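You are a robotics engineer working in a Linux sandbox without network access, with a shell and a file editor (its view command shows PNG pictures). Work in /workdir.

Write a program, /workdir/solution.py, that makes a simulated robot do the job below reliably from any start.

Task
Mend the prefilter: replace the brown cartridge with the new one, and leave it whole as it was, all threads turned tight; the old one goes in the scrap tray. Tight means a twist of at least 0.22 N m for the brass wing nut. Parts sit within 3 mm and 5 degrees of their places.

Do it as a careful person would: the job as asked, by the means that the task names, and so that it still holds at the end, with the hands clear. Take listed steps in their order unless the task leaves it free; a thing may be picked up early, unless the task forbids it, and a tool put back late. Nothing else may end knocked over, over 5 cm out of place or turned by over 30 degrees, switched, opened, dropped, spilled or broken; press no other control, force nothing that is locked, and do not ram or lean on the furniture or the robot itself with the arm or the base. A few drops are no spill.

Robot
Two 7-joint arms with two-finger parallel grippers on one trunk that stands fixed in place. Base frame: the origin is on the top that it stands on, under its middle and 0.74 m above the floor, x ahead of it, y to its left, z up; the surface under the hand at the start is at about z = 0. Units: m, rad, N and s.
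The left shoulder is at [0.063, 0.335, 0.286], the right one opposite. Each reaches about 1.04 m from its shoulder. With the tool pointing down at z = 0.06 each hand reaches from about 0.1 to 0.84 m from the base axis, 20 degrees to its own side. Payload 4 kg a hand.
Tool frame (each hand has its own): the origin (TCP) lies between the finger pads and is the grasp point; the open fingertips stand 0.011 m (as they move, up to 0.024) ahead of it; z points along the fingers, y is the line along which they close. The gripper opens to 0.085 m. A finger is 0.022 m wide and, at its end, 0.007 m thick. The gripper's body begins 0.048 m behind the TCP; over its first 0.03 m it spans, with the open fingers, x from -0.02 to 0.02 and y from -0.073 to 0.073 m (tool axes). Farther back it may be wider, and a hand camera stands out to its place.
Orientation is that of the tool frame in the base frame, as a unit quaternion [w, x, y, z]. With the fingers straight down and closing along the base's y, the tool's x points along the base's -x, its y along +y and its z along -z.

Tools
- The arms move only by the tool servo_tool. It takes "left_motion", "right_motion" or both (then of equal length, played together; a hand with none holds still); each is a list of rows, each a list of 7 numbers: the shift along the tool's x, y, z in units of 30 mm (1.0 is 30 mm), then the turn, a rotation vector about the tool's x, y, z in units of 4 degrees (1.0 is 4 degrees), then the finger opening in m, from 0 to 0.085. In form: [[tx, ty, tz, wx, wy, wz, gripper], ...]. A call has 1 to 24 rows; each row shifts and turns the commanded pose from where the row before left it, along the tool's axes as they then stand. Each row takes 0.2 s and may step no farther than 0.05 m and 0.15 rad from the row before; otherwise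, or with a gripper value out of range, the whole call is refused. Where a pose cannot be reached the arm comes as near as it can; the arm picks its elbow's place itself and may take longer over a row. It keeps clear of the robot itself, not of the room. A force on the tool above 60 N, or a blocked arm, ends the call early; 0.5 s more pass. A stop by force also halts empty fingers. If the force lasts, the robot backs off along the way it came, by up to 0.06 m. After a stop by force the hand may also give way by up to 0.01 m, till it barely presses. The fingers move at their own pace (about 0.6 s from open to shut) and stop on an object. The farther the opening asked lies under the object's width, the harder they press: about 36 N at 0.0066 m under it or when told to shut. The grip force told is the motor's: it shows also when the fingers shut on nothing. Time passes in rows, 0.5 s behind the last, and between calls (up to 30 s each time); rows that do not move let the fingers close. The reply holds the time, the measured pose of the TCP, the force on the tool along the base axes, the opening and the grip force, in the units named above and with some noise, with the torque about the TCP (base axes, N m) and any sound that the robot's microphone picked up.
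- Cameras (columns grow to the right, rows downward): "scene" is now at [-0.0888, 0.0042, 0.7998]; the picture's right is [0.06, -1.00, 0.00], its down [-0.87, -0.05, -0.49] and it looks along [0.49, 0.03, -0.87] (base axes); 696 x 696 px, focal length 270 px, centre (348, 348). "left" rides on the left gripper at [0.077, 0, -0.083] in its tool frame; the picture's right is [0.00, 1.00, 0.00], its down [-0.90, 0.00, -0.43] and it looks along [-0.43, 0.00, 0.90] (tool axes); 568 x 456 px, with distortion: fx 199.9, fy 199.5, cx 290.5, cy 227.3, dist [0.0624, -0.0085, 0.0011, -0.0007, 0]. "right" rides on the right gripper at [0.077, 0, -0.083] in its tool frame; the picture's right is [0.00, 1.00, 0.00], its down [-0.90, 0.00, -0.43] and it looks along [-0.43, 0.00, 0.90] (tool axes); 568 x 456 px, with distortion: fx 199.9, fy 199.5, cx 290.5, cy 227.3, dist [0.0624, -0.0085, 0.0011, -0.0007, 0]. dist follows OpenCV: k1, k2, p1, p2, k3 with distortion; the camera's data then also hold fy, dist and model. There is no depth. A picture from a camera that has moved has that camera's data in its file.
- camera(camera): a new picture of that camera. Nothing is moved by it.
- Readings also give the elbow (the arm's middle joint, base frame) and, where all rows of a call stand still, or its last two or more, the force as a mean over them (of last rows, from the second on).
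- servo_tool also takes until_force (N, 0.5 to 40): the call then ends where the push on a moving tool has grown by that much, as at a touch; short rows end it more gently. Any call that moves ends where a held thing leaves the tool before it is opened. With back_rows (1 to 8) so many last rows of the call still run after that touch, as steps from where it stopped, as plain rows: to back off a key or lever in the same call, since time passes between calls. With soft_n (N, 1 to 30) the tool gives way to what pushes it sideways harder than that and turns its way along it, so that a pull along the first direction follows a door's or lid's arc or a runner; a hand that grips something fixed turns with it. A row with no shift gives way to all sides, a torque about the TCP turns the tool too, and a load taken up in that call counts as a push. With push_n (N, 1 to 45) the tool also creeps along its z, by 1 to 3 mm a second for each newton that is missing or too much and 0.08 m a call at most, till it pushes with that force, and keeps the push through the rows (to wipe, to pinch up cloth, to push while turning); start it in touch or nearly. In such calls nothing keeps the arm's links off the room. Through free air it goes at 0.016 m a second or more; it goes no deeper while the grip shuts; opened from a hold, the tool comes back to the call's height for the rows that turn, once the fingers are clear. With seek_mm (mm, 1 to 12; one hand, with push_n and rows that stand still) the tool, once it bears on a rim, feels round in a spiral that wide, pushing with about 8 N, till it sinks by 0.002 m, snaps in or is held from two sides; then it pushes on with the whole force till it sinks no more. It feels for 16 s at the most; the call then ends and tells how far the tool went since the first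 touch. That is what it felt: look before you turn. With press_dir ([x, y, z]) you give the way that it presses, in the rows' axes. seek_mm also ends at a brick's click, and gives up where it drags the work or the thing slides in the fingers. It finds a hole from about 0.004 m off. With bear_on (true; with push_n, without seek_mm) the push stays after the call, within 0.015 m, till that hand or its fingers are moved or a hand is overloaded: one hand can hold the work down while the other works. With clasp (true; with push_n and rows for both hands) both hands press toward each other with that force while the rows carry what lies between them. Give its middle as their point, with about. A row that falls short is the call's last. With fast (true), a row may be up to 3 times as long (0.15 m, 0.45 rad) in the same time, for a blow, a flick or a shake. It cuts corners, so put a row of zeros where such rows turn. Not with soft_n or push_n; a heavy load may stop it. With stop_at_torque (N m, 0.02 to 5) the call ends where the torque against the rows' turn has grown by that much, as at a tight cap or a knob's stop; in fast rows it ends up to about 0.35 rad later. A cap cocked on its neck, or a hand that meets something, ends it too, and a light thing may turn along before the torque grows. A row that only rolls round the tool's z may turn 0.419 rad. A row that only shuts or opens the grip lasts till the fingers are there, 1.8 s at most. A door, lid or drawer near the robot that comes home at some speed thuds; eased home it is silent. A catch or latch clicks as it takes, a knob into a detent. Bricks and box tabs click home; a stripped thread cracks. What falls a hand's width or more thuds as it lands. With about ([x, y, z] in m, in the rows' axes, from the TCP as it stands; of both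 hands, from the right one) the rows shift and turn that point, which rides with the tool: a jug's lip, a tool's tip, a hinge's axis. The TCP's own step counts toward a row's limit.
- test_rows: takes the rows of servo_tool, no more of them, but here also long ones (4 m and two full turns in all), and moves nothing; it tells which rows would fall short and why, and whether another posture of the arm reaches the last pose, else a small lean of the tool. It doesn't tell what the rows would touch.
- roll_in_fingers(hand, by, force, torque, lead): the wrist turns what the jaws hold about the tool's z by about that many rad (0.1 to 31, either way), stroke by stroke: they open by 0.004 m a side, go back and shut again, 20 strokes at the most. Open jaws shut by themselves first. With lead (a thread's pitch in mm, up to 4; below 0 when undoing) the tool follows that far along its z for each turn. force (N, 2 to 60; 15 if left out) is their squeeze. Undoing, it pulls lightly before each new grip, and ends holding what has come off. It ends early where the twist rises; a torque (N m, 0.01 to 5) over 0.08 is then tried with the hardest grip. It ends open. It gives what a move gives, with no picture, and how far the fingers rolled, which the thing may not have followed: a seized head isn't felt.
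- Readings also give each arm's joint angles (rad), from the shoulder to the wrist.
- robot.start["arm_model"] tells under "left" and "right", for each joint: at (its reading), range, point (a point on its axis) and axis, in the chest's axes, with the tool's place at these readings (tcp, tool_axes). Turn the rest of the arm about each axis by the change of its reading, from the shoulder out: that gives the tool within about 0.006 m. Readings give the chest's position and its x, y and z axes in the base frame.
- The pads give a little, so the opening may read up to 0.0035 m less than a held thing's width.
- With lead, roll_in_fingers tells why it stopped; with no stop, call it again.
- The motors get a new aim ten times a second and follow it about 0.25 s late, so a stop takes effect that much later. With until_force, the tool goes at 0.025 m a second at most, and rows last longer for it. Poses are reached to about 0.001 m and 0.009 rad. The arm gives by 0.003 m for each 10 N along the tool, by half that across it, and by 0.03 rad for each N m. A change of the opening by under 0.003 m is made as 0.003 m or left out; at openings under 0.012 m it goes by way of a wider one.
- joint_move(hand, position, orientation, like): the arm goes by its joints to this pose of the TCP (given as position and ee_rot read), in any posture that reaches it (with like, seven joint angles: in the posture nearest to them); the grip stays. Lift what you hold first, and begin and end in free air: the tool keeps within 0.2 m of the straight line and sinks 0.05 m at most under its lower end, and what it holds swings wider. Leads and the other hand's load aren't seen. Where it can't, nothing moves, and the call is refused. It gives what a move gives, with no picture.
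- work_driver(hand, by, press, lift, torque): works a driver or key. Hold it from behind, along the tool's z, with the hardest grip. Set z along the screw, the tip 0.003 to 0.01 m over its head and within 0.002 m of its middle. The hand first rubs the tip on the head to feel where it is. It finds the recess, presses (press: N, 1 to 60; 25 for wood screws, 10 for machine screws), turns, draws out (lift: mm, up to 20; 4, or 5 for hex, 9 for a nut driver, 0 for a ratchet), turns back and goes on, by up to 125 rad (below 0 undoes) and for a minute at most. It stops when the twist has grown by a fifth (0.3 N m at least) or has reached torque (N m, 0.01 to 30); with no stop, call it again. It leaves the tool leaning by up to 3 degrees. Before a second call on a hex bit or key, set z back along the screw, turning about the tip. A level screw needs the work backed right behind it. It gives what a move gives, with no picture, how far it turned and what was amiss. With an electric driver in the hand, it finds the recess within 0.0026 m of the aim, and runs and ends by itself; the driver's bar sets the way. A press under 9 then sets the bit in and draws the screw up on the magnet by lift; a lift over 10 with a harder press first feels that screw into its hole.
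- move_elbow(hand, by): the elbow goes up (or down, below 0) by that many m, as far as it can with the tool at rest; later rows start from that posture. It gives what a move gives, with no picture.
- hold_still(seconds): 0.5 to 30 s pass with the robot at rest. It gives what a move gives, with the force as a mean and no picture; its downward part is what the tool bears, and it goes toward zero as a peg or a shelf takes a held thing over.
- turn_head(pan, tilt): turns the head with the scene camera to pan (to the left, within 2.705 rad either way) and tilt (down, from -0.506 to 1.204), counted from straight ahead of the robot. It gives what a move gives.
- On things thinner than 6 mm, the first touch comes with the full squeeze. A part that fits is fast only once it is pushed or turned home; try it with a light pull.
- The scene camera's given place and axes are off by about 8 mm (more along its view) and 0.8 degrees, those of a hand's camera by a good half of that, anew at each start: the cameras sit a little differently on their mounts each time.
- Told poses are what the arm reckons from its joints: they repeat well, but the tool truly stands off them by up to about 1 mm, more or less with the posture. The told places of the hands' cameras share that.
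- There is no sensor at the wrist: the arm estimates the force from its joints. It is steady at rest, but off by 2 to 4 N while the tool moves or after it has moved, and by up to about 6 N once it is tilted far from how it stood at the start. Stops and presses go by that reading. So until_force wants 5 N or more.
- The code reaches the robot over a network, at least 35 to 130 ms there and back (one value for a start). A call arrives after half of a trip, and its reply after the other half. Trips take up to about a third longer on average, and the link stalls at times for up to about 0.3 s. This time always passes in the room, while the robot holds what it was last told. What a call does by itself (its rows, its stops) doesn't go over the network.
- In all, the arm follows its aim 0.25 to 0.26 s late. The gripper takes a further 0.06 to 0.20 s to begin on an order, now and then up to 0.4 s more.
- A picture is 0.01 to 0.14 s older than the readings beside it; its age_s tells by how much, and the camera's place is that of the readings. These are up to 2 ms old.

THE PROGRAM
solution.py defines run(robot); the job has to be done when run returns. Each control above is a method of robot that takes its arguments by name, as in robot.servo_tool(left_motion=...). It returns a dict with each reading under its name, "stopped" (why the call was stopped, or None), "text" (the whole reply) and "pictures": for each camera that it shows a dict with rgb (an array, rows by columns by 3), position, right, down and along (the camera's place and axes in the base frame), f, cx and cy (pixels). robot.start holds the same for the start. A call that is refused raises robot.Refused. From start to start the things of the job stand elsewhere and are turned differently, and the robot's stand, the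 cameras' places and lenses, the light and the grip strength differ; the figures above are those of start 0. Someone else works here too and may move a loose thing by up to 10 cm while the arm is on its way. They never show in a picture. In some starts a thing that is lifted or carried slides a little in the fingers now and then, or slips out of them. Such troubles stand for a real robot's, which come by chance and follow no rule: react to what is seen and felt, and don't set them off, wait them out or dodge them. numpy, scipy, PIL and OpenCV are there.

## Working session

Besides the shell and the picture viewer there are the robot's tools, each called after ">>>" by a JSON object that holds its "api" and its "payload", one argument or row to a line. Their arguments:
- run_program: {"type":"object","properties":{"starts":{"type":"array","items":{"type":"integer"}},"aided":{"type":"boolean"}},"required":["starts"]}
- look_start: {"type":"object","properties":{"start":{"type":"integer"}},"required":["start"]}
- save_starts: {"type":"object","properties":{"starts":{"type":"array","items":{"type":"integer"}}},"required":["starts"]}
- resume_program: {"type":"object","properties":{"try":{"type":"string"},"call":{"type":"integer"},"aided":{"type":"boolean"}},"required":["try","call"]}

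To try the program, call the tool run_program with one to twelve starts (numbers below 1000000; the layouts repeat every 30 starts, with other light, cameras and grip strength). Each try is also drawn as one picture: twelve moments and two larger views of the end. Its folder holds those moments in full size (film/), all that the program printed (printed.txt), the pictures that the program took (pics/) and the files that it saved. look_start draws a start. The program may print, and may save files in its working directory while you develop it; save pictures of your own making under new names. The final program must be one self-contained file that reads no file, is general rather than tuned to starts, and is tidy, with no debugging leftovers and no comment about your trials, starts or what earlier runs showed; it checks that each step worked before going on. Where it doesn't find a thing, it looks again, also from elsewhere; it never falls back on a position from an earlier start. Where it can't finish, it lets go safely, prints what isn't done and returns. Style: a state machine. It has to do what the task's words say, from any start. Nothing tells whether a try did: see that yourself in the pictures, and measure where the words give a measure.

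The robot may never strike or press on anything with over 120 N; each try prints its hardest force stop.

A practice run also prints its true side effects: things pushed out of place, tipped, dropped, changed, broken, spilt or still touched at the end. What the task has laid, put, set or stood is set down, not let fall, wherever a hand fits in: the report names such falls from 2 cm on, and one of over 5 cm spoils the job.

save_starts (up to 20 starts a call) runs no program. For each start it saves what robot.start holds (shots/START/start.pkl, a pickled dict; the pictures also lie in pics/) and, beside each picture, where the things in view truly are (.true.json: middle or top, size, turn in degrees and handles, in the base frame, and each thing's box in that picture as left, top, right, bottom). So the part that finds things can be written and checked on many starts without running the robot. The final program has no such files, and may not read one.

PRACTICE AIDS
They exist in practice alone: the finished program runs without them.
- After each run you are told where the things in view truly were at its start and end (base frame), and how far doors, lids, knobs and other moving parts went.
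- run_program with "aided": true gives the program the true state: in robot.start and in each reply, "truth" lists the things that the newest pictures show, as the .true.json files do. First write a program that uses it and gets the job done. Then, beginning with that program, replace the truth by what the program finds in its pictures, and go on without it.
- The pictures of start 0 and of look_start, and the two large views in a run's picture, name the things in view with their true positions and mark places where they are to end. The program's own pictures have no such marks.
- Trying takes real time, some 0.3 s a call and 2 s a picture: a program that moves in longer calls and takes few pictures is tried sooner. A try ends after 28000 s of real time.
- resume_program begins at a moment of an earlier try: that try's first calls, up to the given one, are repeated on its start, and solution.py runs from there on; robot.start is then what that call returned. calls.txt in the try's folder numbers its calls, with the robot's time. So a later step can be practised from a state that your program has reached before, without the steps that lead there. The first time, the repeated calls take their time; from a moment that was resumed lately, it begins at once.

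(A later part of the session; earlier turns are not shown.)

```bash
cd /workdir; ls; ls runs | tail -30; wc -l dev/main.py; sed -n 1,420p dev/main.py
```

```text
dev
pics
runs
shots
solution.py
start0
028_start6
028_start7
029_start42
029_start44
029_start45
029_start46
029_start47
029_start48
029_start49
029_start50
030_start51
030_start52
030_start53
030_start54
030_start56
030_start58
030_start59
030_start60
031_start52
032_start53
033_start52
034_start52
035_start54
035_start56
035_start58
035_start59
035_start61
035_start64
035_start66
035_start69
1472 dev/main.py
"""Change the cartridge of a well-water prefilter.

The filter is a stack on a threaded rod: cartridge, clear dome, wing nut. A state
machine (Job) takes the stack apart, scraps the old cartridge and builds it up
again. Everything is found in pictures; every descent is guarded by force. A part
that has moved or fallen is looked for, stood up if need be, and taken again.

Units are m, rad, N and N m; places are in the base frame.
"""
import math
from dataclasses import dataclass, replace
from operator import itemgetter

import cv2
import numpy as np
from scipy import optimize
from scipy.spatial import cKDTree
from scipy.spatial.transform import Rotation

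PI = math.pi
UP = np.array([0.0, 0.0, 1.0])
MERIT = itemgetter(0)  # options are tuples that begin with their merit


# ---------------------------------------------------------------- geometry

def at(xy, z):
    return np.array([xy[0], xy[1], z], float)


def heading(angle):
    return np.array([math.cos(angle), math.sin(angle)])


def apart(a, b):
    """Level distance between points, or arrays of points."""
    return np.linalg.norm(np.asarray(a)[..., :2] - np.asarray(b)[..., :2], axis=-1)


def circle(count):
    return np.arange(count) * 2 * PI / count


def attitude(yaw, tilt):
    """Axes that are tipped about y, then turned about the vertical."""
    (c, s), (ct, st) = heading(yaw), heading(tilt)
    return np.array([[c * ct, -s, c * st], [s * ct, c, s * st], [-st, 0.0, ct]])


def tool_axes(yaw, lean=0.0):
    """Fingers down, camera on the side away from yaw; a lean above 0 lowers the camera."""
    return attitude(yaw, PI - lean)


def offsets(reach, cell):
    steps = np.arange(-round(reach / cell), round(reach / cell) + 1) * cell
    return np.meshgrid(steps, steps, indexing="ij")


def level_grid(centre, z, reach, cell):
    x, y = offsets(reach, cell)
    return np.stack([centre[0] + x, centre[1] + y, np.full_like(x, z)], -1)


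def column(xy, radius, height):
    """Points on an upright cylinder that stands on the table."""
    ring = [xy[:2] + r * heading(a) for a in circle(12) for r in (radius / 2, radius)]
    return np.array([at(p, z) for p in ring for z in np.arange(height, 0, -0.015)])


# ---------------------------------------------------------------- what things look like

def strip(x0, x1, y0, y1):
    return lambda x, y: (x0 <= x) & (x <= x1) & (y0 <= y) & (y <= y1)


def box(x0, x1, y0, y1):
    """A strip together with its mirror image across the x axis."""
    return lambda x, y: strip(x0, x1, y0, y1)(x, abs(y))


def boxes(x0, x1, y0, y1):
    """A strip together with its mirror images across both axes."""
    return lambda x, y: strip(x0, x1, y0, y1)(abs(x), abs(y))


def frame(x, y, width):
    """The border round a rectangle with the given half sides."""
    outer, inner = boxes(0, x + width, 0, y + width), boxes(0, x, 0, y)
    return lambda *point: outer(*point) & ~inner(*point)


def band(inner, outer):
    return lambda x, y: (inner <= np.hypot(x, y)) & (np.hypot(x, y) <= outer)


@dataclass(frozen=True)
class Pattern:
    """A thing from above: patches (colour, wanted or not, shape) on a level plane."""
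    z: float
    size: float
    period: float
    patches: tuple


FILTER = Pattern(0.03, 0.13, PI, (
    ("red", True, box(0.08, 0.12, 0, 0.009)),
    ("red", True, box(-0.12, -0.08, 0, 0.009)),
    ("red", False, boxes(0.08, 0.12, 0.025, 0.04)),
    ("blue", True, boxes(0, 0.04, 0, 0.04))))
TRAY = Pattern(0.025, 0.11, PI, (
    ("green", True, frame(0.053, 0.068, 0.016)),
    ("wood", False, frame(0.053, 0.068, 0.016)),
    ("green", False, frame(0.074, 0.089, 0.012))))
LEAFLET_FOOT = Pattern(0.0, 0.25, 2 * PI, (
    ("wood", True, box(-0.03, -0.003, 0, 0.21)),
    ("white", False, box(-0.02, -0.003, 0, 0.21)),
    ("wood", False, box(0.003, 0.02, 0, 0.205)),
    ("white", True, box(0.003, 0.02, 0, 0.205)),
    ("white", False, box(0, 0.03, 0.215, 0.24))))
NUT_AFAR = Pattern(0.012, 0.04, PI, (
    ("brass", True, boxes(0, 0.006, 0, 0.022)),
    ("brass", False, boxes(0.015, 0.025, 0, 0.025)),
    ("white", False, band(0.028, 0.04))))
NUT_WINGS = Pattern(0.014, 0.03, PI, (
    ("brass", True, band(0.005, 0.009)),
    ("brass", True, boxes(0, 0.003, 0.011, 0.025)),
    ("brass", False, boxes(0.006, 0.012, 0.011, 0.025))))
NUT_LYING = Pattern(0.011, 0.035, 2 * PI, (
    ("brass", True, box(-0.0115, 0.002, 0, 0.009)),
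    ("brass", True, box(0.001, 0.0115, 0.016, 0.026)),
    ("brass", False, box(0.005, 0.014, 0, 0.008)),
    ("brass", False, box(-0.016, -0.007, 0.018, 0.028))))
DOME_STANDING = Pattern(0.147, 0.05, 0, (
    ("blue", True, band(0.007, 0.016)),
    ("blue", False, band(0.023, 0.036)),
    ("white", False, band(0.045, 0.05))))
DOME_LYING = Pattern(0.04, 0.1, 2 * PI, (
    ("blue", True, box(0.053, 0.072, 0, 0.017)),
    ("blue", False, box(0.075, 0.085, 0, 0.02)),
    ("blue", False, box(-0.07, 0.045, 0, 0.035)),
    ("glass", True, box(-0.07, 0.045, 0, 0.037)),
    ("glass", False, box(-0.07, 0.045, 0.042, 0.052))))


def standing_cartridge(colour):
    return Pattern(0.11, 0.04, 0, (
        (colour, True, band(0.013, 0.024)),
        ("white", False, band(0, 0.007)),
        (colour, False, band(0.03, 0.04))))


def lying_cartridge(colour):
    return Pattern(0.026, 0.08, PI, (
        (colour, True, boxes(0, 0.057, 0, 0.022)),
        (colour, False, strip(-0.053, 0.053, 0.029, 0.04)),
        (colour, False, strip(-0.053, 0.053, -0.04, -0.029)),
        (colour, False, box(0.064, 0.077, 0, 0.022)),
        (colour, False, box(-0.077, -0.064, 0, 0.022))))


# ---------------------------------------------------------------- the parts

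STANDING, LYING, INVERTED = 0.0, PI / 2, PI


@dataclass(frozen=True)
class Part:
    """Heights count from the part's foot."""
    name: str
    colour: str
    height: float
    radius: float
    face: float        # height of the flat face round the bore
    bore: float        # radius of the bore
    rim: float         # radius within which that face is even
    width: float       # between the fingers
    grip: float        # height of the TCP when it is held from above
    seat: float        # height of the foot over the table when it is put on the rod
    looks: tuple       # (tilt, pattern) for each way in which it can rest
    lifting: tuple     # grips from above when it lies: (along, z, turn, width, leans)
    righting: tuple    # leaning grips that allow a quarter roll towards upright: (along, z, lean, width)

    @property
    def carry(self):
        return max(SAFE_HEIGHT, self.grip + ROD_TOP + MOST_SLIDE + 0.008)


def cartridge(name, colour):
    return Part(name, colour, height=0.11, radius=0.026, face=0.11, bore=0.01, rim=0.02,
                width=0.052, grip=0.111, seat=0.053,
                looks=((STANDING, standing_cartridge(colour)), (LYING, lying_cartridge(colour))),
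                lifting=tuple((along, 0.033, 0.0, 0.052, (0.0, -0.4, 0.4)) for along in (0.0, 0.03)),
                righting=((0.04, 0.03, -0.78, 0.052), (0.04, 0.031, 0.6, 0.052)))


OLD = cartridge("brown cartridge", "brown")
NEW = cartridge("new cartridge", "white")
DOME = Part("dome", "blue", height=0.147, radius=0.0385, face=0.147, bore=0.005, rim=0.012,
            width=0.035, grip=0.151, seat=0.045,
            looks=((STANDING, DOME_STANDING), (LYING, DOME_LYING)),
            lifting=((0.066, 0.048, 0.0, 0.035, (0.0,)), (0.0, 0.048, 0.0, 0.075, (0.0, -0.4, 0.4)),
                     (-0.04, 0.048, 0.0, 0.075, (0.0, -0.4, 0.4))),
            righting=((0.0775, 0.045, -0.78, 0.035), (0.076, 0.048, 0.6, 0.035)))
NUT = Part("wing nut", "brass", height=0.023, radius=0.0088, face=0.014, bore=0.0043, rim=0.008,
           width=0.0176, grip=0.026, seat=0.2, looks=((STANDING, NUT_AFAR),),
           lifting=((-0.004, 0.026, PI / 2, 0.018, (0.0, -0.4, 0.4)),),
           righting=((0.013, 0.0215, -0.96, 0.052), (0.009, 0.0235, 0.6, 0.052)))

ROD_TOP = 0.207
NUT_HOME = 0.192       # the nut's foot when it is screwed down
NUT_SPAN = 0.052
WING_TIP = 0.004       # the wings are widest this far above the nut's middle
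FLATS = PI / 8         # the hub's flats lie this far off the wings
HALF_PITCH = 0.000625
TIGHT = 0.9            # twist to reach; the reading wanders by a third of it
TRAY_FLOOR = 0.004
TRAY_RIM = 0.03
TRAY_INSIDE = np.array([0.067, 0.082])

WORKSPACE = np.array([0.3, -0.1])
WALLS = np.array([0.49, 0.65])  # the filter is fixed in the middle of the table, this far from two walls
MAST_FOOT = np.array([(0.0, 0.0, 0.02), (0.0, 0.0, 0.07), (0.015, 0.0, 0.12), (-0.03, 0.0, 0.12), (-0.075, 0.0, 0.12)])
HOMES = {"right": (0.30, -0.47, 0.45), "left": (0.28, 0.27, 0.45)}
SAFE_HEIGHT = 0.32     # the empty hand passes over everything
HOVER = 0.045
LIFT = 0.025           # clears the table
MOST_SLIDE = 0.02      # how far a part can sink in the fingers and still be held
OPEN = 0.085
CAMERA_OFFSET = 0.077
LIMB = 0.055           # radius that covers the arms and the foot of the head's mast
ELBOW_ROOM = 0.085
ROOMY = 0.04           # a wider gap than this is no better


@dataclass(frozen=True)
class Pose:
    """Where a loose part rests. Its z runs from foot to top, the nut's wings along its y."""
    xy: np.ndarray
    yaw: float = 0.0
    tilt: float = STANDING
    floor: float = 0.0

    def local(self, points):
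        """Level places in the pose's own axes."""
        return (points[..., :2] - self.xy) @ attitude(self.yaw, 0.0)[:2, :2]

    def placed(self, points):
        return self.xy + points @ attitude(self.yaw, 0.0)[:2, :2].T

    def middle(self, part):
        return at(self.xy, self.floor + (part.radius if self.tilt == LYING else part.height / 2))

    def footprint(self, part):
        """Columns (xy, radius, height) that cover the part."""
        top = 2 * self.middle(part)[2]
        if part is NUT:
            return [(self.xy, NUT_SPAN / 2, top)]
        ends = np.linspace(-1, 1, 5) * (part.height / 2 - part.radius / 2) * math.sin(self.tilt)
        return [(self.xy + along * heading(self.yaw), part.radius, top) for along in ends]


@dataclass(frozen=True)
class Grip:
    place: np.ndarray
    axes: np.ndarray
    width: float
    result: float      # the tilt in which the part can be set down with this grip
    cost: float = 0.0
    spare: float = 0.03

    @property
    def opening(self):
        return min(OPEN, self.width + self.spare)

    @property
    def straight(self):
        return self.result == STANDING and self.axes[2, 2] < -0.999


def upright_grips(part, pose, leans=(0.0,)):
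    if part is NUT:
        yaws = [pose.yaw + side * PI / 2 + flat for side in (-1, 1) for flat in (-FLATS, FLATS)]
    else:
        yaws = circle(24)
    place = at(pose.xy, pose.floor + part.grip)
    return [Grip(place, tool_axes(yaw, lean), part.width, pose.tilt, 0.01 * abs(lean))
            for lean in leans for yaw in yaws]


def lifting_grips(part, pose):
    """Grips that move a fallen part as it lies. The middle is the best place for them."""
    if pose.tilt == INVERTED:
        return upright_grips(part, pose, (0.0, -0.4, 0.4))
    return [Grip(at(pose.xy + along * heading(pose.yaw), pose.floor + z + 0.006 * abs(lean)),
                 tool_axes(pose.yaw + turn + flip, lean), width, LYING, 0.01 * abs(lean) + 0.1 * abs(along))
            for along, z, turn, width, leans in part.lifting for lean in leans for flip in (0.0, PI)]


def righting_grips(part, pose):
    """From the top end, leaning, so that the wrist can roll the part by a quarter turn."""
    back = WING_TIP if pose.tilt == INVERTED else 0.0
    return [Grip(at(pose.xy + (along - back) * heading(pose.yaw), pose.floor + z),
                 tool_axes(pose.yaw + PI * (lean > 0), lean), width, pose.tilt - PI / 2, 0.01)
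            for along, z, lean, width in part.righting]


# ---------------------------------------------------------------- pictures

def ramp(value, zero, one):
    return np.clip((value - zero) / (one - zero), 0.0, 1.0)


def smear(image, kernel):
    return cv2.filter2D(image, -1, kernel.astype(np.float32), borderType=cv2.BORDER_REPLICATE)


class Leaflet:
    """The leaning card with the instructions. Its drawings look much like the parts."""
    HALF_WIDTH, LENGTH, LEAN = 0.21, 0.324, math.radians(35)

    def __init__(self, xy, yaw):
        self.foot, self.axes = at(xy, 0.0), attitude(yaw, self.LEAN)  # x into the card, z up along it

    def covers(self, local, margin):
        return (abs(local[..., 1]) < self.HALF_WIDTH + margin) & (local[..., 2] < self.LENGTH + margin)

    def in_line(self, eye, points):
        """Whether the line of sight through each point meets the card."""
        eye, points = ((p - self.foot) @ self.axes for p in (eye, points))
        along = eye[0] / (eye[0] - points[..., 0] + 1e-9)
        crossing = eye + (points - eye) * along[..., None]
        return (along > 0) & (crossing[..., 2] > -0.012) & self.covers(crossing, 0.02)

    def outline(self, points):
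        """The given points without those that float over the card, and points on the card."""
        local = (points - self.foot) @ self.axes
        past_foot = (points - self.foot)[:, :2] @ self.axes[:2, 0] > -0.02
        floating = self.covers(local, 0.03) & (local[:, 0] < 0) & past_foot
        card = [[0, y, z] for y in np.linspace(-1, 1, 43) * self.HALF_WIDTH for z in np.linspace(0, self.LENGTH, 33)]
        return np.concatenate([points[~floating], self.foot + card @ self.axes.T])


def colour_map(colour, light, warm, yellow):
    """How much each pixel looks like a colour, from its tone against the wood of the table."""
    cool, gold = -(warm + yellow), yellow - warm
    return {
        "light": lambda: light,
        "gold": lambda: gold,
        "wood": lambda: ramp(np.hypot(warm, yellow), 0.12, 0.08) * ramp(light, 0.65, 0.5),
        "red": lambda: ramp(warm - abs(yellow), 0.12, 0.27),
        "green": lambda: ramp(-warm, 0.3, 0.45),
        "blue": lambda: ramp(cool, 0.26, 0.38) * ramp(yellow, -0.1, -0.17),
        "glass": lambda: ramp(cool, 0.05, 0.18) * ramp(light, 0.7, 0.5),
        "white": lambda: (ramp(light + 2 * np.minimum(cool, 0.2), 0.45, 0.8) * ramp(cool, 0.02, 0.1)
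                          * ramp(cool, 0.48, 0.38) * ramp(gold, 0.3, 0.2)),
        "brass": lambda: ramp(gold, 0.1, 0.3) * ramp(warm, -0.3, -0.2),
        "brown": lambda: ramp(np.minimum(warm, yellow), 0.06, 0.15) * ramp(gold, 0.25, 0.12),
    }[colour]()


class View:
    """A picture with its camera, and with the pixels that the robot itself leaves clear."""

    def __init__(self, picture, correction, wood, leaflet, body, finger_gap=None):
        self.leaflet = leaflet
        self.told_place = np.array(picture["position"], float)
        self.told_axes = np.array([picture[key] for key in ("right", "down", "along")], float).T
        self.focal = np.array([picture["f"], picture.get("fy", picture["f"])])
        self.centre = np.array([picture["cx"], picture["cy"]])
        self.lens = np.array(picture.get("dist", np.zeros(5)), float)
        self.correct(correction)

        level = np.log(cv2.GaussianBlur(np.asarray(picture["rgb"], np.float32), (0, 0), 0.7) + 4)
        red, green, blue = np.moveaxis(level, -1, 0)
        tone = np.dstack([green, red - green, green - blue])
        self.clear = np.ones_like(green)
        self.hide_body(body)
        if finger_gap is not None:
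            self.hide_fingers(finger_gap)
        self.wood = self.wood_tone(tone, wood)
        self.tone = np.ascontiguousarray(np.moveaxis(tone - self.wood, -1, 0))

    def map(self, colour):
        return colour_map(colour, *self.tone)

    def hide_fingers(self, gap):
        """The fingers fill the lower part of a hand's picture, but for the gap between them."""
        rows, columns = np.indices(self.clear.shape)
        down, right = (rows - self.centre[1]) / self.focal[1], (columns - self.centre[0]) / self.focal[0]
        self.clear[(down > 0.12) & ((abs(right) >= 3.8 * gap) | (down > 0.68))] = 0

    def hide_body(self, centres):
        for centre in centres:
            sight = centre - self.place
            if sight @ self.axes[:, 2] > 2 * LIMB:
                across = np.linalg.svd(sight[None])[2][1:]
                rim = centre + LIMB * np.array([heading(angle) for angle in circle(12)]) @ across
                cv2.fillConvexPoly(self.clear, np.round(self.project(rim)).astype(np.int32), 0)

    def correct(self, correction):
        """Shift and turn the camera on its mount."""
        self.place = self.told_place + self.told_axes @ correction[:3]
        self.axes = self.told_axes @ Rotation.from_rotvec(correction[3:]).as_matrix()

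    def wood_tone(self, tone, guess):
        """The commonest tone near the guess, on the plane of the table."""
        table = level_grid(WORKSPACE, 0.0, 0.32, 0.006)
        samples = self.sample(tone, table)[self.sample(self.clear, table) > 0.99]
        if guess is None:
            by_warmth = samples[samples[:, 1].argsort()]
            guess = np.median(by_warmth[len(samples) // 2: len(samples) * 4 // 5], 0)
        for _ in range(3):
            alike = np.linalg.norm((samples - guess)[:, 1:], axis=1) < 0.06
            if alike.sum() > 100:
                guess = np.median(samples[alike], 0)
        return guess

    def project(self, points):
        x, y, z = np.moveaxis((points - self.place) @ self.axes, -1, 0)
```

```bash
cd /workdir; sed -n 420,900p dev/main.py
```

```text
        x, y, z = np.moveaxis((points - self.place) @ self.axes, -1, 0)
        x, y = (np.clip(v / np.maximum(z, 1e-6), -3, 3) for v in (x, y))
        k1, k2, p1, p2, k3 = self.lens
        r = np.minimum(x * x + y * y, 5.0)
        gain = 1 + r * (k1 + r * (k2 + r * k3))
        bent = [x * gain + 2 * p1 * x * y + p2 * (r + 2 * x * x),
                y * gain + 2 * p2 * x * y + p1 * (r + 2 * y * y)]
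        return np.stack(bent, -1) * self.focal + self.centre

    def sample(self, image, grid):
        pixels = self.project(grid).astype(np.float32)
        return cv2.remap(image, pixels[..., 0], pixels[..., 1], cv2.INTER_LINEAR)

    def sees(self, grid):
        seen = self.sample(self.clear, grid)
        return seen * ~self.leaflet.in_line(self.place, grid) if self.leaflet else seen

    def slope(self, point):
        """Level shift for each m of height along the line of sight to a point."""
        return (point - self.place)[:2] / (point - self.place)[2]


def shares(views, colours, grid):
    """For each colour and point, the share of the views that see the point in that colour."""
    seen = [view.sees(grid) for view in views]
    count = np.maximum(sum(seen), min(2, len(views)))
    return {colour: sum(view.sample(view.map(colour), grid) * sees for view, sees in zip(views, seen)) / count
            for colour in colours}


def search(views, pattern, centre, reach, cell, count=1, turns=24):
    """The best fits (score from 0 to 1, xy, yaw) of a pattern within reach of a centre."""
    grid = level_grid(centre, pattern.z, reach + pattern.size, cell)
    maps = shares(views, {colour for colour, _, _ in pattern.patches}, grid)
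    x, y = offsets(pattern.size, cell)
    yaws = np.arange(max(1, round(turns * pattern.period / PI))) * PI / turns
    scores = np.ones((len(yaws), *grid.shape[:2]), np.float32)
    for score, yaw in zip(scores, yaws):
        c, s = heading(yaw)
        for colour, wanted, shape in pattern.patches:
            inside = shape(c * x + s * y, c * y - s * x)
            found = smear(maps[colour], inside / max(inside.sum(), 1))
            score *= found if wanted else 1 - found
    top = scores.max(0) * (apart(grid, centre) <= reach)
    fits = []
    for _ in range(count):
        i, j = np.unravel_index(top.argmax(), top.shape)
        fits.append((top[i, j], grid[i, j, :2], yaws[scores[:, i, j].argmax()]))
        top = top * (apart(grid, grid[i, j]) > 0.05)
    return fits


def find_bore(view, part, near, reach, shade="light"):
    """The middle of a part's bore, at the height of near; None if it isn't clearly seen.

    The bore is darker than the face round it; with the rod in the nut it is less golden.
    """
    cell = max(part.bore / 20, reach / 150)
    radius = np.hypot(*offsets(part.rim, cell))
    disc = (radius <= part.rim) / np.sum(radius <= part.rim)
    step = np.clip((radius - part.bore) / (0.25 * part.bore), -1, 1)
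    step -= np.sum(step * disc)
    step /= math.sqrt(np.sum(step ** 2 * disc))
    face = disc * (radius > 1.2 * part.bore)

    grid = level_grid(near, near[2], reach + part.rim, cell)
    patch = view.sample(view.map(shade), grid)
    spread = smear(patch ** 2, disc) - smear(patch, disc) ** 2
    match = smear(patch, step * disc) / np.sqrt(spread + 0.03 ** 2)
    match *= smear(view.sample(view.map(part.colour), grid), face / face.sum()) > 0.25
    match *= apart(grid, near) <= reach
    best = np.unravel_index(match.argmax(), match.shape)
    return grid[best] if match[best] > 0.7 else None


def fit_mount(views, marks):
    """From several sightings of one mark: the camera's error, the mark's xy, the misfit in pixels."""
    pixels = [view.project(mark) for view, mark in zip(views, marks)]
    likely = np.array([0.004] * 3 + [0.007] * 3)

    def misfit(guess):
        for view in views:
            view.correct(guess[:6])
        mark = at(guess[6:], marks[0][2])
        errors = [view.project(mark) - pixel for view, pixel in zip(views, pixels)]
        return np.concatenate([*errors, 0.4 * guess[:6] / likely])

    start = np.concatenate([np.zeros(6), np.median(marks, 0)[:2]])
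    fit = optimize.least_squares(misfit, start, x_scale=0.005, loss="soft_l1", f_scale=0.8).x
    return fit[:6], fit[6:], np.mean(abs(misfit(fit)[:-6]))


def carve(views):
    """Points that may be solid: the views see neither table nor tray through them."""
    ground = level_grid(WORKSPACE, 0.0, 0.7, 0.01)
    levels = np.arange(0.0, 0.4, 0.02)
    seen, through = np.zeros((2, len(levels), *ground.shape[:2]))
    for view in views:
        flat = cv2.erode((view.map("wood") + view.map("green")) * view.clear, np.ones((3, 3)))
        seen += [view.sample(view.clear, ground + z * UP) for z in levels]
        through += [view.sample(flat, ground + z * UP) for z in levels]
    solid, top = np.ones(ground.shape[:2], bool), np.full(ground.shape[:2], -1.0)
    for z, opaque in zip(levels, through < np.clip(0.25 * seen, 0.6, 1.5)):
        solid = (solid | (z < 0.09)) & opaque  # shaded feet take on the table's colour: low levels need no footing
        top[solid] = z
    return np.concatenate([ground[top >= z] + z * UP for z in levels])


# ---------------------------------------------------------------- the arms

class Trouble(Exception):
    """A step did not work out."""


class Slipped(Trouble):
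    """The held part has left the fingers."""


class Obstacles:
    """What the arms must miss: a cloud of points, and the walls of the filter's corner."""

    def __init__(self, points, corner):
        self.tree, self.corner = cKDTree(points), corner

    def to_walls(self, points):
        return np.min(WALLS - self.corner.local(points), axis=-1)

    def distance(self, points, most=math.inf):
        return np.minimum(self.tree.query(points, distance_upper_bound=most)[0], self.to_walls(points))


class Arm:
    """One arm. Keeps the commanded pose, since servo rows are steps from it."""

    def __init__(self, robot, name):
        self.robot, self.name, self.home = robot, name, np.array(HOMES[name])
        self.neighbour = next(home for other, home in HOMES.items() if other != name)
        self.side = 1 if name == "right" else -1
        model = robot.start["arm_model"][name]
        joints = np.array(model["point"])
        self.shoulder = np.array(robot.start["chest position"]) + at(joints[0], joints[1][2])
        self.links = [np.linalg.norm(b - a) for a, b in (
            (joints[1], joints[3]), (joints[3], joints[5]), (joints[5], np.array(model["tcp"])))]
        self.low, self.high = np.array(model["range"]).T
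        self.reply = robot.start
        self.opening = OPEN
        self.load = None    # width of what the fingers carry
        self.aim = None     # the pose last made for
        self.origin = None  # where the last swing began
        self.failures = []  # aims at which something went wrong
        self.adopt_pose()

    def read(self, key):
        return np.array(self.reply[f"{self.name}_{key}"])

    def adopt_pose(self):
        w, x, y, z = self.read("ee_rot")
        self.place, self.axes = self.read("position"), Rotation.from_quat([x, y, z, w]).as_matrix()

    def posture(self, place, axes):
        """Joint angles for a pose with the elbow up; None if they are too near their ends."""
        upper, fore, hand = self.links
        x, y, z = place - hand * axes[:, 2] - self.shoulder
        bend = (x * x + y * y + z * z - upper ** 2 - fore ** 2) / (2 * upper * fore)
        if abs(bend) > 0.93:
            return None
        swing, elbow = math.atan2(y, x), math.acos(bend)
        lift = math.atan2(math.hypot(x, y), z) - math.atan2(fore * math.sin(elbow), upper + fore * bend)
        wrist = attitude(swing, lift + elbow).T @ axes
        twist, roll = math.atan2(wrist[1, 2], wrist[0, 2]), math.atan2(-wrist[2, 1], wrist[2, 0])
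        flex = math.acos(np.clip(wrist[2, 2], -1, 1))
        angles = np.array([self.side * swing, lift, 0, elbow, -self.side * twist, flex, -self.side * roll])
        spare = np.minimum(angles - self.low, self.high - angles)
        return angles if np.all(spare > [0.5, 0.1, 0, 0.07, 0.3, 0.07, 0.3]) and flex > 0.4 else None

    def drawn_in(self, place, axes):
        """A place brought as much nearer to the shoulder as the arm's length demands."""
        wrist = place - self.links[2] * axes[:, 2] - self.shoulder
        most = math.sqrt(max((0.97 * sum(self.links[:2])) ** 2 - wrist[2] ** 2, 0.01))
        return place - at(wrist, 0.0) * (1 - most / max(most, math.hypot(*wrist[:2])))

    def outline(self):
        """Points along the arm as it stands, from its foot to its wrist."""
        joints = [at(self.shoulder, 0.0), self.shoulder, self.read("elbow"),
                  self.place - self.links[2] * self.axes[:, 2]]
        return np.concatenate([np.linspace(a, b, 14) for a, b in zip(joints, joints[1:])])

    def hand_spheres(self, place, axes, opening):
        """Centres and radii of spheres that cover fingers, gripper, wrist and camera."""
        spheres = np.array(
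            [[0, side * y, z, r] for side in (-1, 1) for y, z, r in (
                (opening / 2 + 0.004, 0.005, 0.01), (opening / 2 + 0.012, -0.02, 0.014),
                (opening / 4 + 0.033, -0.055, 0.02))]
            + [[0, 0, z, 0.045] for z in (-0.1, -0.16, -0.22, -0.28, -0.33)]
            + [[0.08, 0, -0.092, 0.025], [0.06, -0.025, -0.16, 0.03], [0.06, 0.025, -0.16, 0.03]])
        return place + spheres[:, :3] @ axes.T, spheres[:, 3]

    def gap(self, obstacles, place, axes, opening):
        """The room round the hand in a pose; -inf in the table, in a wall or where the other hand rests."""
        centres, radii = self.hand_spheres(place, axes, opening)
        in_furniture = np.any(np.minimum(centres[:, 2], obstacles.to_walls(centres) - 0.01) < radii)
        if in_furniture or np.min(apart(centres, self.neighbour)) < 0.145:
            return -math.inf
        return min(ROOMY, np.min(obstacles.distance(centres, 0.1) - radii))

    def elbow(self, angles):
        return self.shoulder[:2] + self.links[0] * math.sin(angles[1]) * heading(self.side * angles[0])

    def postures(self, way, step):
        """Joint angles along a way, if the arm can follow it without changing its posture."""
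        angles = [self.posture(*pose) for pose in way]
        smooth = all(entry is not None for entry in angles) and np.max(abs(np.diff(angles, axis=0))) < step
        return angles if smooth else None

    def merit(self, obstacles, place, axes, opening, over=SAFE_HEIGHT):
        """How good a pose is to come down to: its gap, less for wrist travel and for failures there."""
        above = self.drawn_in(at(place, max(over, place[2])), axes)
        angles = self.postures([(above, axes), (place, axes)], 1.6)
        if angles is None or any(obstacles.to_walls(self.elbow(entry)) < ELBOW_ROOM for entry in angles):
            return -math.inf
        travel = abs(angles[0][6] - self.read("joint angles")[6])
        failures = sum(apart(place, p) < 0.03 and np.trace(axes.T @ a) > 2.8 for p, a in self.failures)
        return self.gap(obstacles, place, axes, opening) - 0.001 * travel - 0.02 * failures - 0.2 * apart(above, place)

    def can_glide(self, obstacles, place, axes):
        """Whether the straight way to a pose is free and keeps the arm in one posture."""
        start, turn = at(self.place, place[2]), Rotation.from_matrix(self.axes.T @ axes).as_rotvec()
        way = [(start + share * (place - start), self.axes @ Rotation.from_rotvec(share * turn).as_matrix())
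               for share in np.linspace(0, 1, 9)]
        return bool(self.postures(way, 0.5)) and all(self.gap(obstacles, *pose, self.load) > 0.01 for pose in way)

    def rows_to(self, place, axes=None, pace=0.03):
        turn = np.zeros(3) if axes is None else Rotation.from_matrix(self.axes.T @ axes).as_rotvec()
        shift = place - self.place
        count = math.ceil(max(np.linalg.norm(shift) / pace, np.linalg.norm(turn) / 0.14, 1))
        return self.rows(shift, turn, count)

    def rows_round(self, angle, rise=0.0, pace=0.4):
        """Turn about the vertical, anticlockwise from above, with the fingers down."""
        return self.rows(rise * UP, -angle * UP, math.ceil(abs(angle) / pace))

    def rows_grip(self, opening):
        self.opening = opening
        return self.rows(np.zeros(3), np.zeros(3), 1)

    def rows(self, shift, turn, count):
        rows, step = [], Rotation.from_rotvec(turn / count).as_matrix()
        for _ in range(count):
            row = [*(self.axes.T @ shift / count / 0.03), *(turn / count / math.radians(4)), self.opening]
            rows.append([float(value) for value in row])
            self.axes = self.axes @ step
        self.place = self.place + shift
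        return rows

    def note(self, reply, guarded=False):
        """Take in a reply; tell whether a guard stopped the call."""
        self.reply = reply
        stopped = reply["stopped"]
        if stopped:
            self.adopt_pose()
        if self.load and ("left the tool" in (stopped or "") or self.read("opening") < 0.004):
            self.load = None
            raise Slipped("the part slipped out of the fingers")
        if stopped and not guarded:
            raise Trouble(f"the {self.name} arm was stopped: {stopped}")
        return bool(stopped)

    def play(self, rows, **guard):
        for first in range(0, len(rows), 24):
            motion = {f"{self.name}_motion": rows[first:first + 24]}
            if self.note(self.robot.servo_tool(**motion, **guard), bool(guard)):
                return True
        return False

    def fingers(self, opening):
        self.load = None
        self.play(self.rows_grip(opening))

    def move(self, place, axes=None, within=0.002):
        """A straight move through free air, corrected by the measured place."""
        for _ in range(4):
            self.play(self.rows_to(place, axes))
            miss = np.linalg.norm(self.read("position") - place)
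            if miss <= within:
                return
            self.place = self.read("position")
        if miss > 0.004:
            raise Trouble(f"the {self.name} hand fell short of its aim")

    def feel(self, place, force):
        """Go straight to a place; tell whether something was touched on the way."""
        return self.play(self.rows_to(place, pace=force / 1500), until_force=force)

    def feel_down(self, z, force):
        return self.feel(at(self.place, z), force)

    def lower(self, place):
        """Go down to a place where nothing should be in the way."""
        if self.feel(place, 14) or np.linalg.norm(self.read("position") - place) > 0.004:
            raise Trouble(f"the {self.name} hand was held up on its way down")

    def rise(self, z):
        """Up to z, slowly at first in case the hand is in touch with something."""
        if self.place[2] < z - 0.002:
            clear, higher, top = (self.drawn_in(at(self.place, min(z, self.place[2] + step)), self.axes)
                                  for step in (0.012, 0.06, math.inf))
            self.play(self.rows_to(clear, pace=0.004) + self.rows_to(higher))
            self.move(top)

    def swing(self, place, axes, angles):
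        """Move by the joints, high over the table."""
        origin = self.place, self.axes, self.read("joint angles")
        x, y, z, w = Rotation.from_matrix(axes).as_quat().tolist()
        self.note(self.robot.joint_move(hand=self.name, position=place.tolist(),
                                        orientation=[w, x, y, z], like=angles.tolist()))
        self.place, self.axes, self.origin = place, axes, origin
        if np.linalg.norm(self.read("position") - place) > 0.004:
            self.adopt_pose()
            raise Trouble(f"the {self.name} hand fell short of its aim")

    def go(self, place, axes, over=SAFE_HEIGHT):
        """Up to the height over, across, and down to the pose. Out of a corner it goes as it came."""
        above, self.aim = self.drawn_in(at(place, max(over, place[2])), axes), (place, axes)
        angles = self.posture(above, axes)
        if angles is None:
            raise Trouble(f"the place is out of the {self.name} arm's reach")
        self.rise(over)
        halfway = (self.place + above) / 2
        arc = (apart(self.place, self.shoulder) + apart(above, self.shoulder)) / 2
        bulges = arc > max(0.48, apart(halfway, self.shoulder) + 0.02)
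        if bulges and self.posture(halfway, axes) is not None:  # a wide swing could reach a wall
            self.swing(halfway, axes, self.posture(halfway, axes))
        try:
            self.swing(above, axes, angles)
        except self.robot.Refused:
            if self.origin is None:
                raise
            back, *rest = self.origin
            self.swing(self.drawn_in(at(back, max(over, back[2])), rest[0]), *rest)
            self.swing(above, axes, angles)
        if place[2] < above[2]:
            self.lower(place)

    def go_home(self):
        if np.linalg.norm(self.place - self.home) > 0.01:
            self.go(self.home, tool_axes(PI))


# ---------------------------------------------------------------- the job

TABLE, SCRAP, ROD = "on the table", "in the scrap tray", "on the filter"
TAKE_APART = [(NUT, TABLE), (DOME, TABLE)]
BUILD_UP = [(NEW, ROD), (DOME, ROD), (NUT, ROD)]
MOST_SCANS = 4
MOST_TRIES = 4
MOST_SETBACKS = 60
MOST_STATES = 900


@dataclass(frozen=True)
class Hold:
    """A part in the fingers, with the pose in which it rested when it was gripped."""
    part: Part
    arm: Arm
    grip: Grip
    source: Pose

    def tool_pose(self, pose, lift=0.0):
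        """The tool's place and axes that bring the part into a pose."""
        turn = attitude(pose.yaw, pose.tilt) @ attitude(self.source.yaw, self.source.tilt).T
        offset = turn @ (self.grip.place - self.source.middle(self.part))
        return pose.middle(self.part) + offset + lift * UP, turn @ self.grip.axes

    def merit(self, obstacles, pose):
        return self.arm.merit(obstacles, *self.tool_pose(pose), self.grip.opening, self.part.carry)


class Job:
    """The state machine. Each state does one thing, checks it and returns the next state."""

    def __init__(self, robot):
        self.robot = robot
        self.right = Arm(robot, "right")
        self.left = Arm(robot, "left")
        self.arms = (self.right, self.left)
        self.corrections = {camera: np.zeros(6) for camera in ("scene", "left", "right")}
        self.wood = dict.fromkeys(self.corrections)
        self.views = []         # the latest pictures
        self.clutter = None     # points that the hands keep away from
        self.axis = None        # xy of the rod
        self.corner = None      # the filter's pose: x towards the wall beyond it, y along its pipes
        self.tray = None
        self.leaflet = None
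        self.on_rod = {OLD, DOME, NUT}
        self.poses = {}         # loose parts whose pose is known
        self.hints = {}         # for the others, the places to look at first
        self.scans = 0          # searches of the table since the last success
        self.tries = 0          # and attempts to pick the part up, or to put it down
        self.fallen = set()     # parts that are more likely to lie than to stand
        self.hold = None
        self.steps = [(NEW, TABLE), *TAKE_APART, (OLD, SCRAP), *BUILD_UP, (OLD, SCRAP)]
        self.undone = []
        self.thread = 0         # half turns that it took to undo the nut
        self.half_turns = 0     # and those that it has been done up by since
        self.setbacks = 0

    def run(self):
        state, count = self.decide, 0
        while state:
            try:
                state = state()
            except (Trouble, self.robot.Refused) as trouble:
                print(f"{state.__name__}: {trouble}")
                self.setbacks += 1
                state = self.back_off
                if isinstance(trouble, Slipped):
                    self.hold, state = None, self.take_stock
            count += 1
            if state and (self.setbacks > MOST_SETBACKS or count > MOST_STATES):
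                state = self.give_up
        for part, goal in dict.fromkeys(self.undone):
            if goal != TABLE:
                print(f"Not done: the {part.name} is not safely {goal}.")
        if not self.undone:
            print("Done: the new cartridge is in, the nut is tight, the old cartridge is in the tray.")

    @property
    def part(self):
        return self.steps[0][0]

    @property
    def goal(self):
        return self.steps[0][1]

    # -------- states

    def decide(self):
        """Choose what the first open step needs next."""
        if self.axis is None:
            return self.survey
        if not self.steps:
            return self.withdraw
        part, goal = self.steps[0]
        if self.hold:
            if goal == SCRAP and self.tray_spot(self.hold, self.obstacles()):
                return self.scrap
            return self.mount if goal == ROD and self.fit_to_mount(self.hold) else self.park
        if part in self.on_rod:
            if part is NUT:
                return self.tighten if goal == ROD else self.unscrew
            return self.tick_off if goal == ROD else self.take_off
        if part not in self.poses:
            return self.find if self.hints.get(part) else self.scan
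        pose = self.poses[part]
        if goal == SCRAP and self.in_tray(pose.xy, part.radius - 0.004):
            return self.tick_off
        return self.tick_off if goal == TABLE and pose.tilt == STANDING else self.pick

    def tick_off(self):
        part, goal = self.steps.pop(0)
        print(f"The {part.name} is {goal}.")
        self.scans = self.tries = 0
        return self.decide

    def survey(self):
        """Find the tray and the filter."""
        for wide in (False, True):
            views = self.overview(wide)
            score, xy, yaw = search(views, TRAY, WORKSPACE, 0.6, 0.005)[0]
            if score < 0.25:
                continue
            self.tray = Pose(xy, yaw)
            for score, xy, _ in search(views, FILTER, WORKSPACE, 0.35, 0.004, count=3):
                if score > 0.01 and self.calibrate(xy):
                    pipes = search(self.views, FILTER, self.axis, 0.002, 0.002)[0][2]
                    self.corner = Pose(self.axis, pipes - PI / 2)
                    self.locate_leaflet()
                    self.map_table()
                    self.hints[NEW] = self.candidates(NEW, self.views)[:3]
                    return self.decide
        raise Trouble("the filter or the tray was not found")
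```

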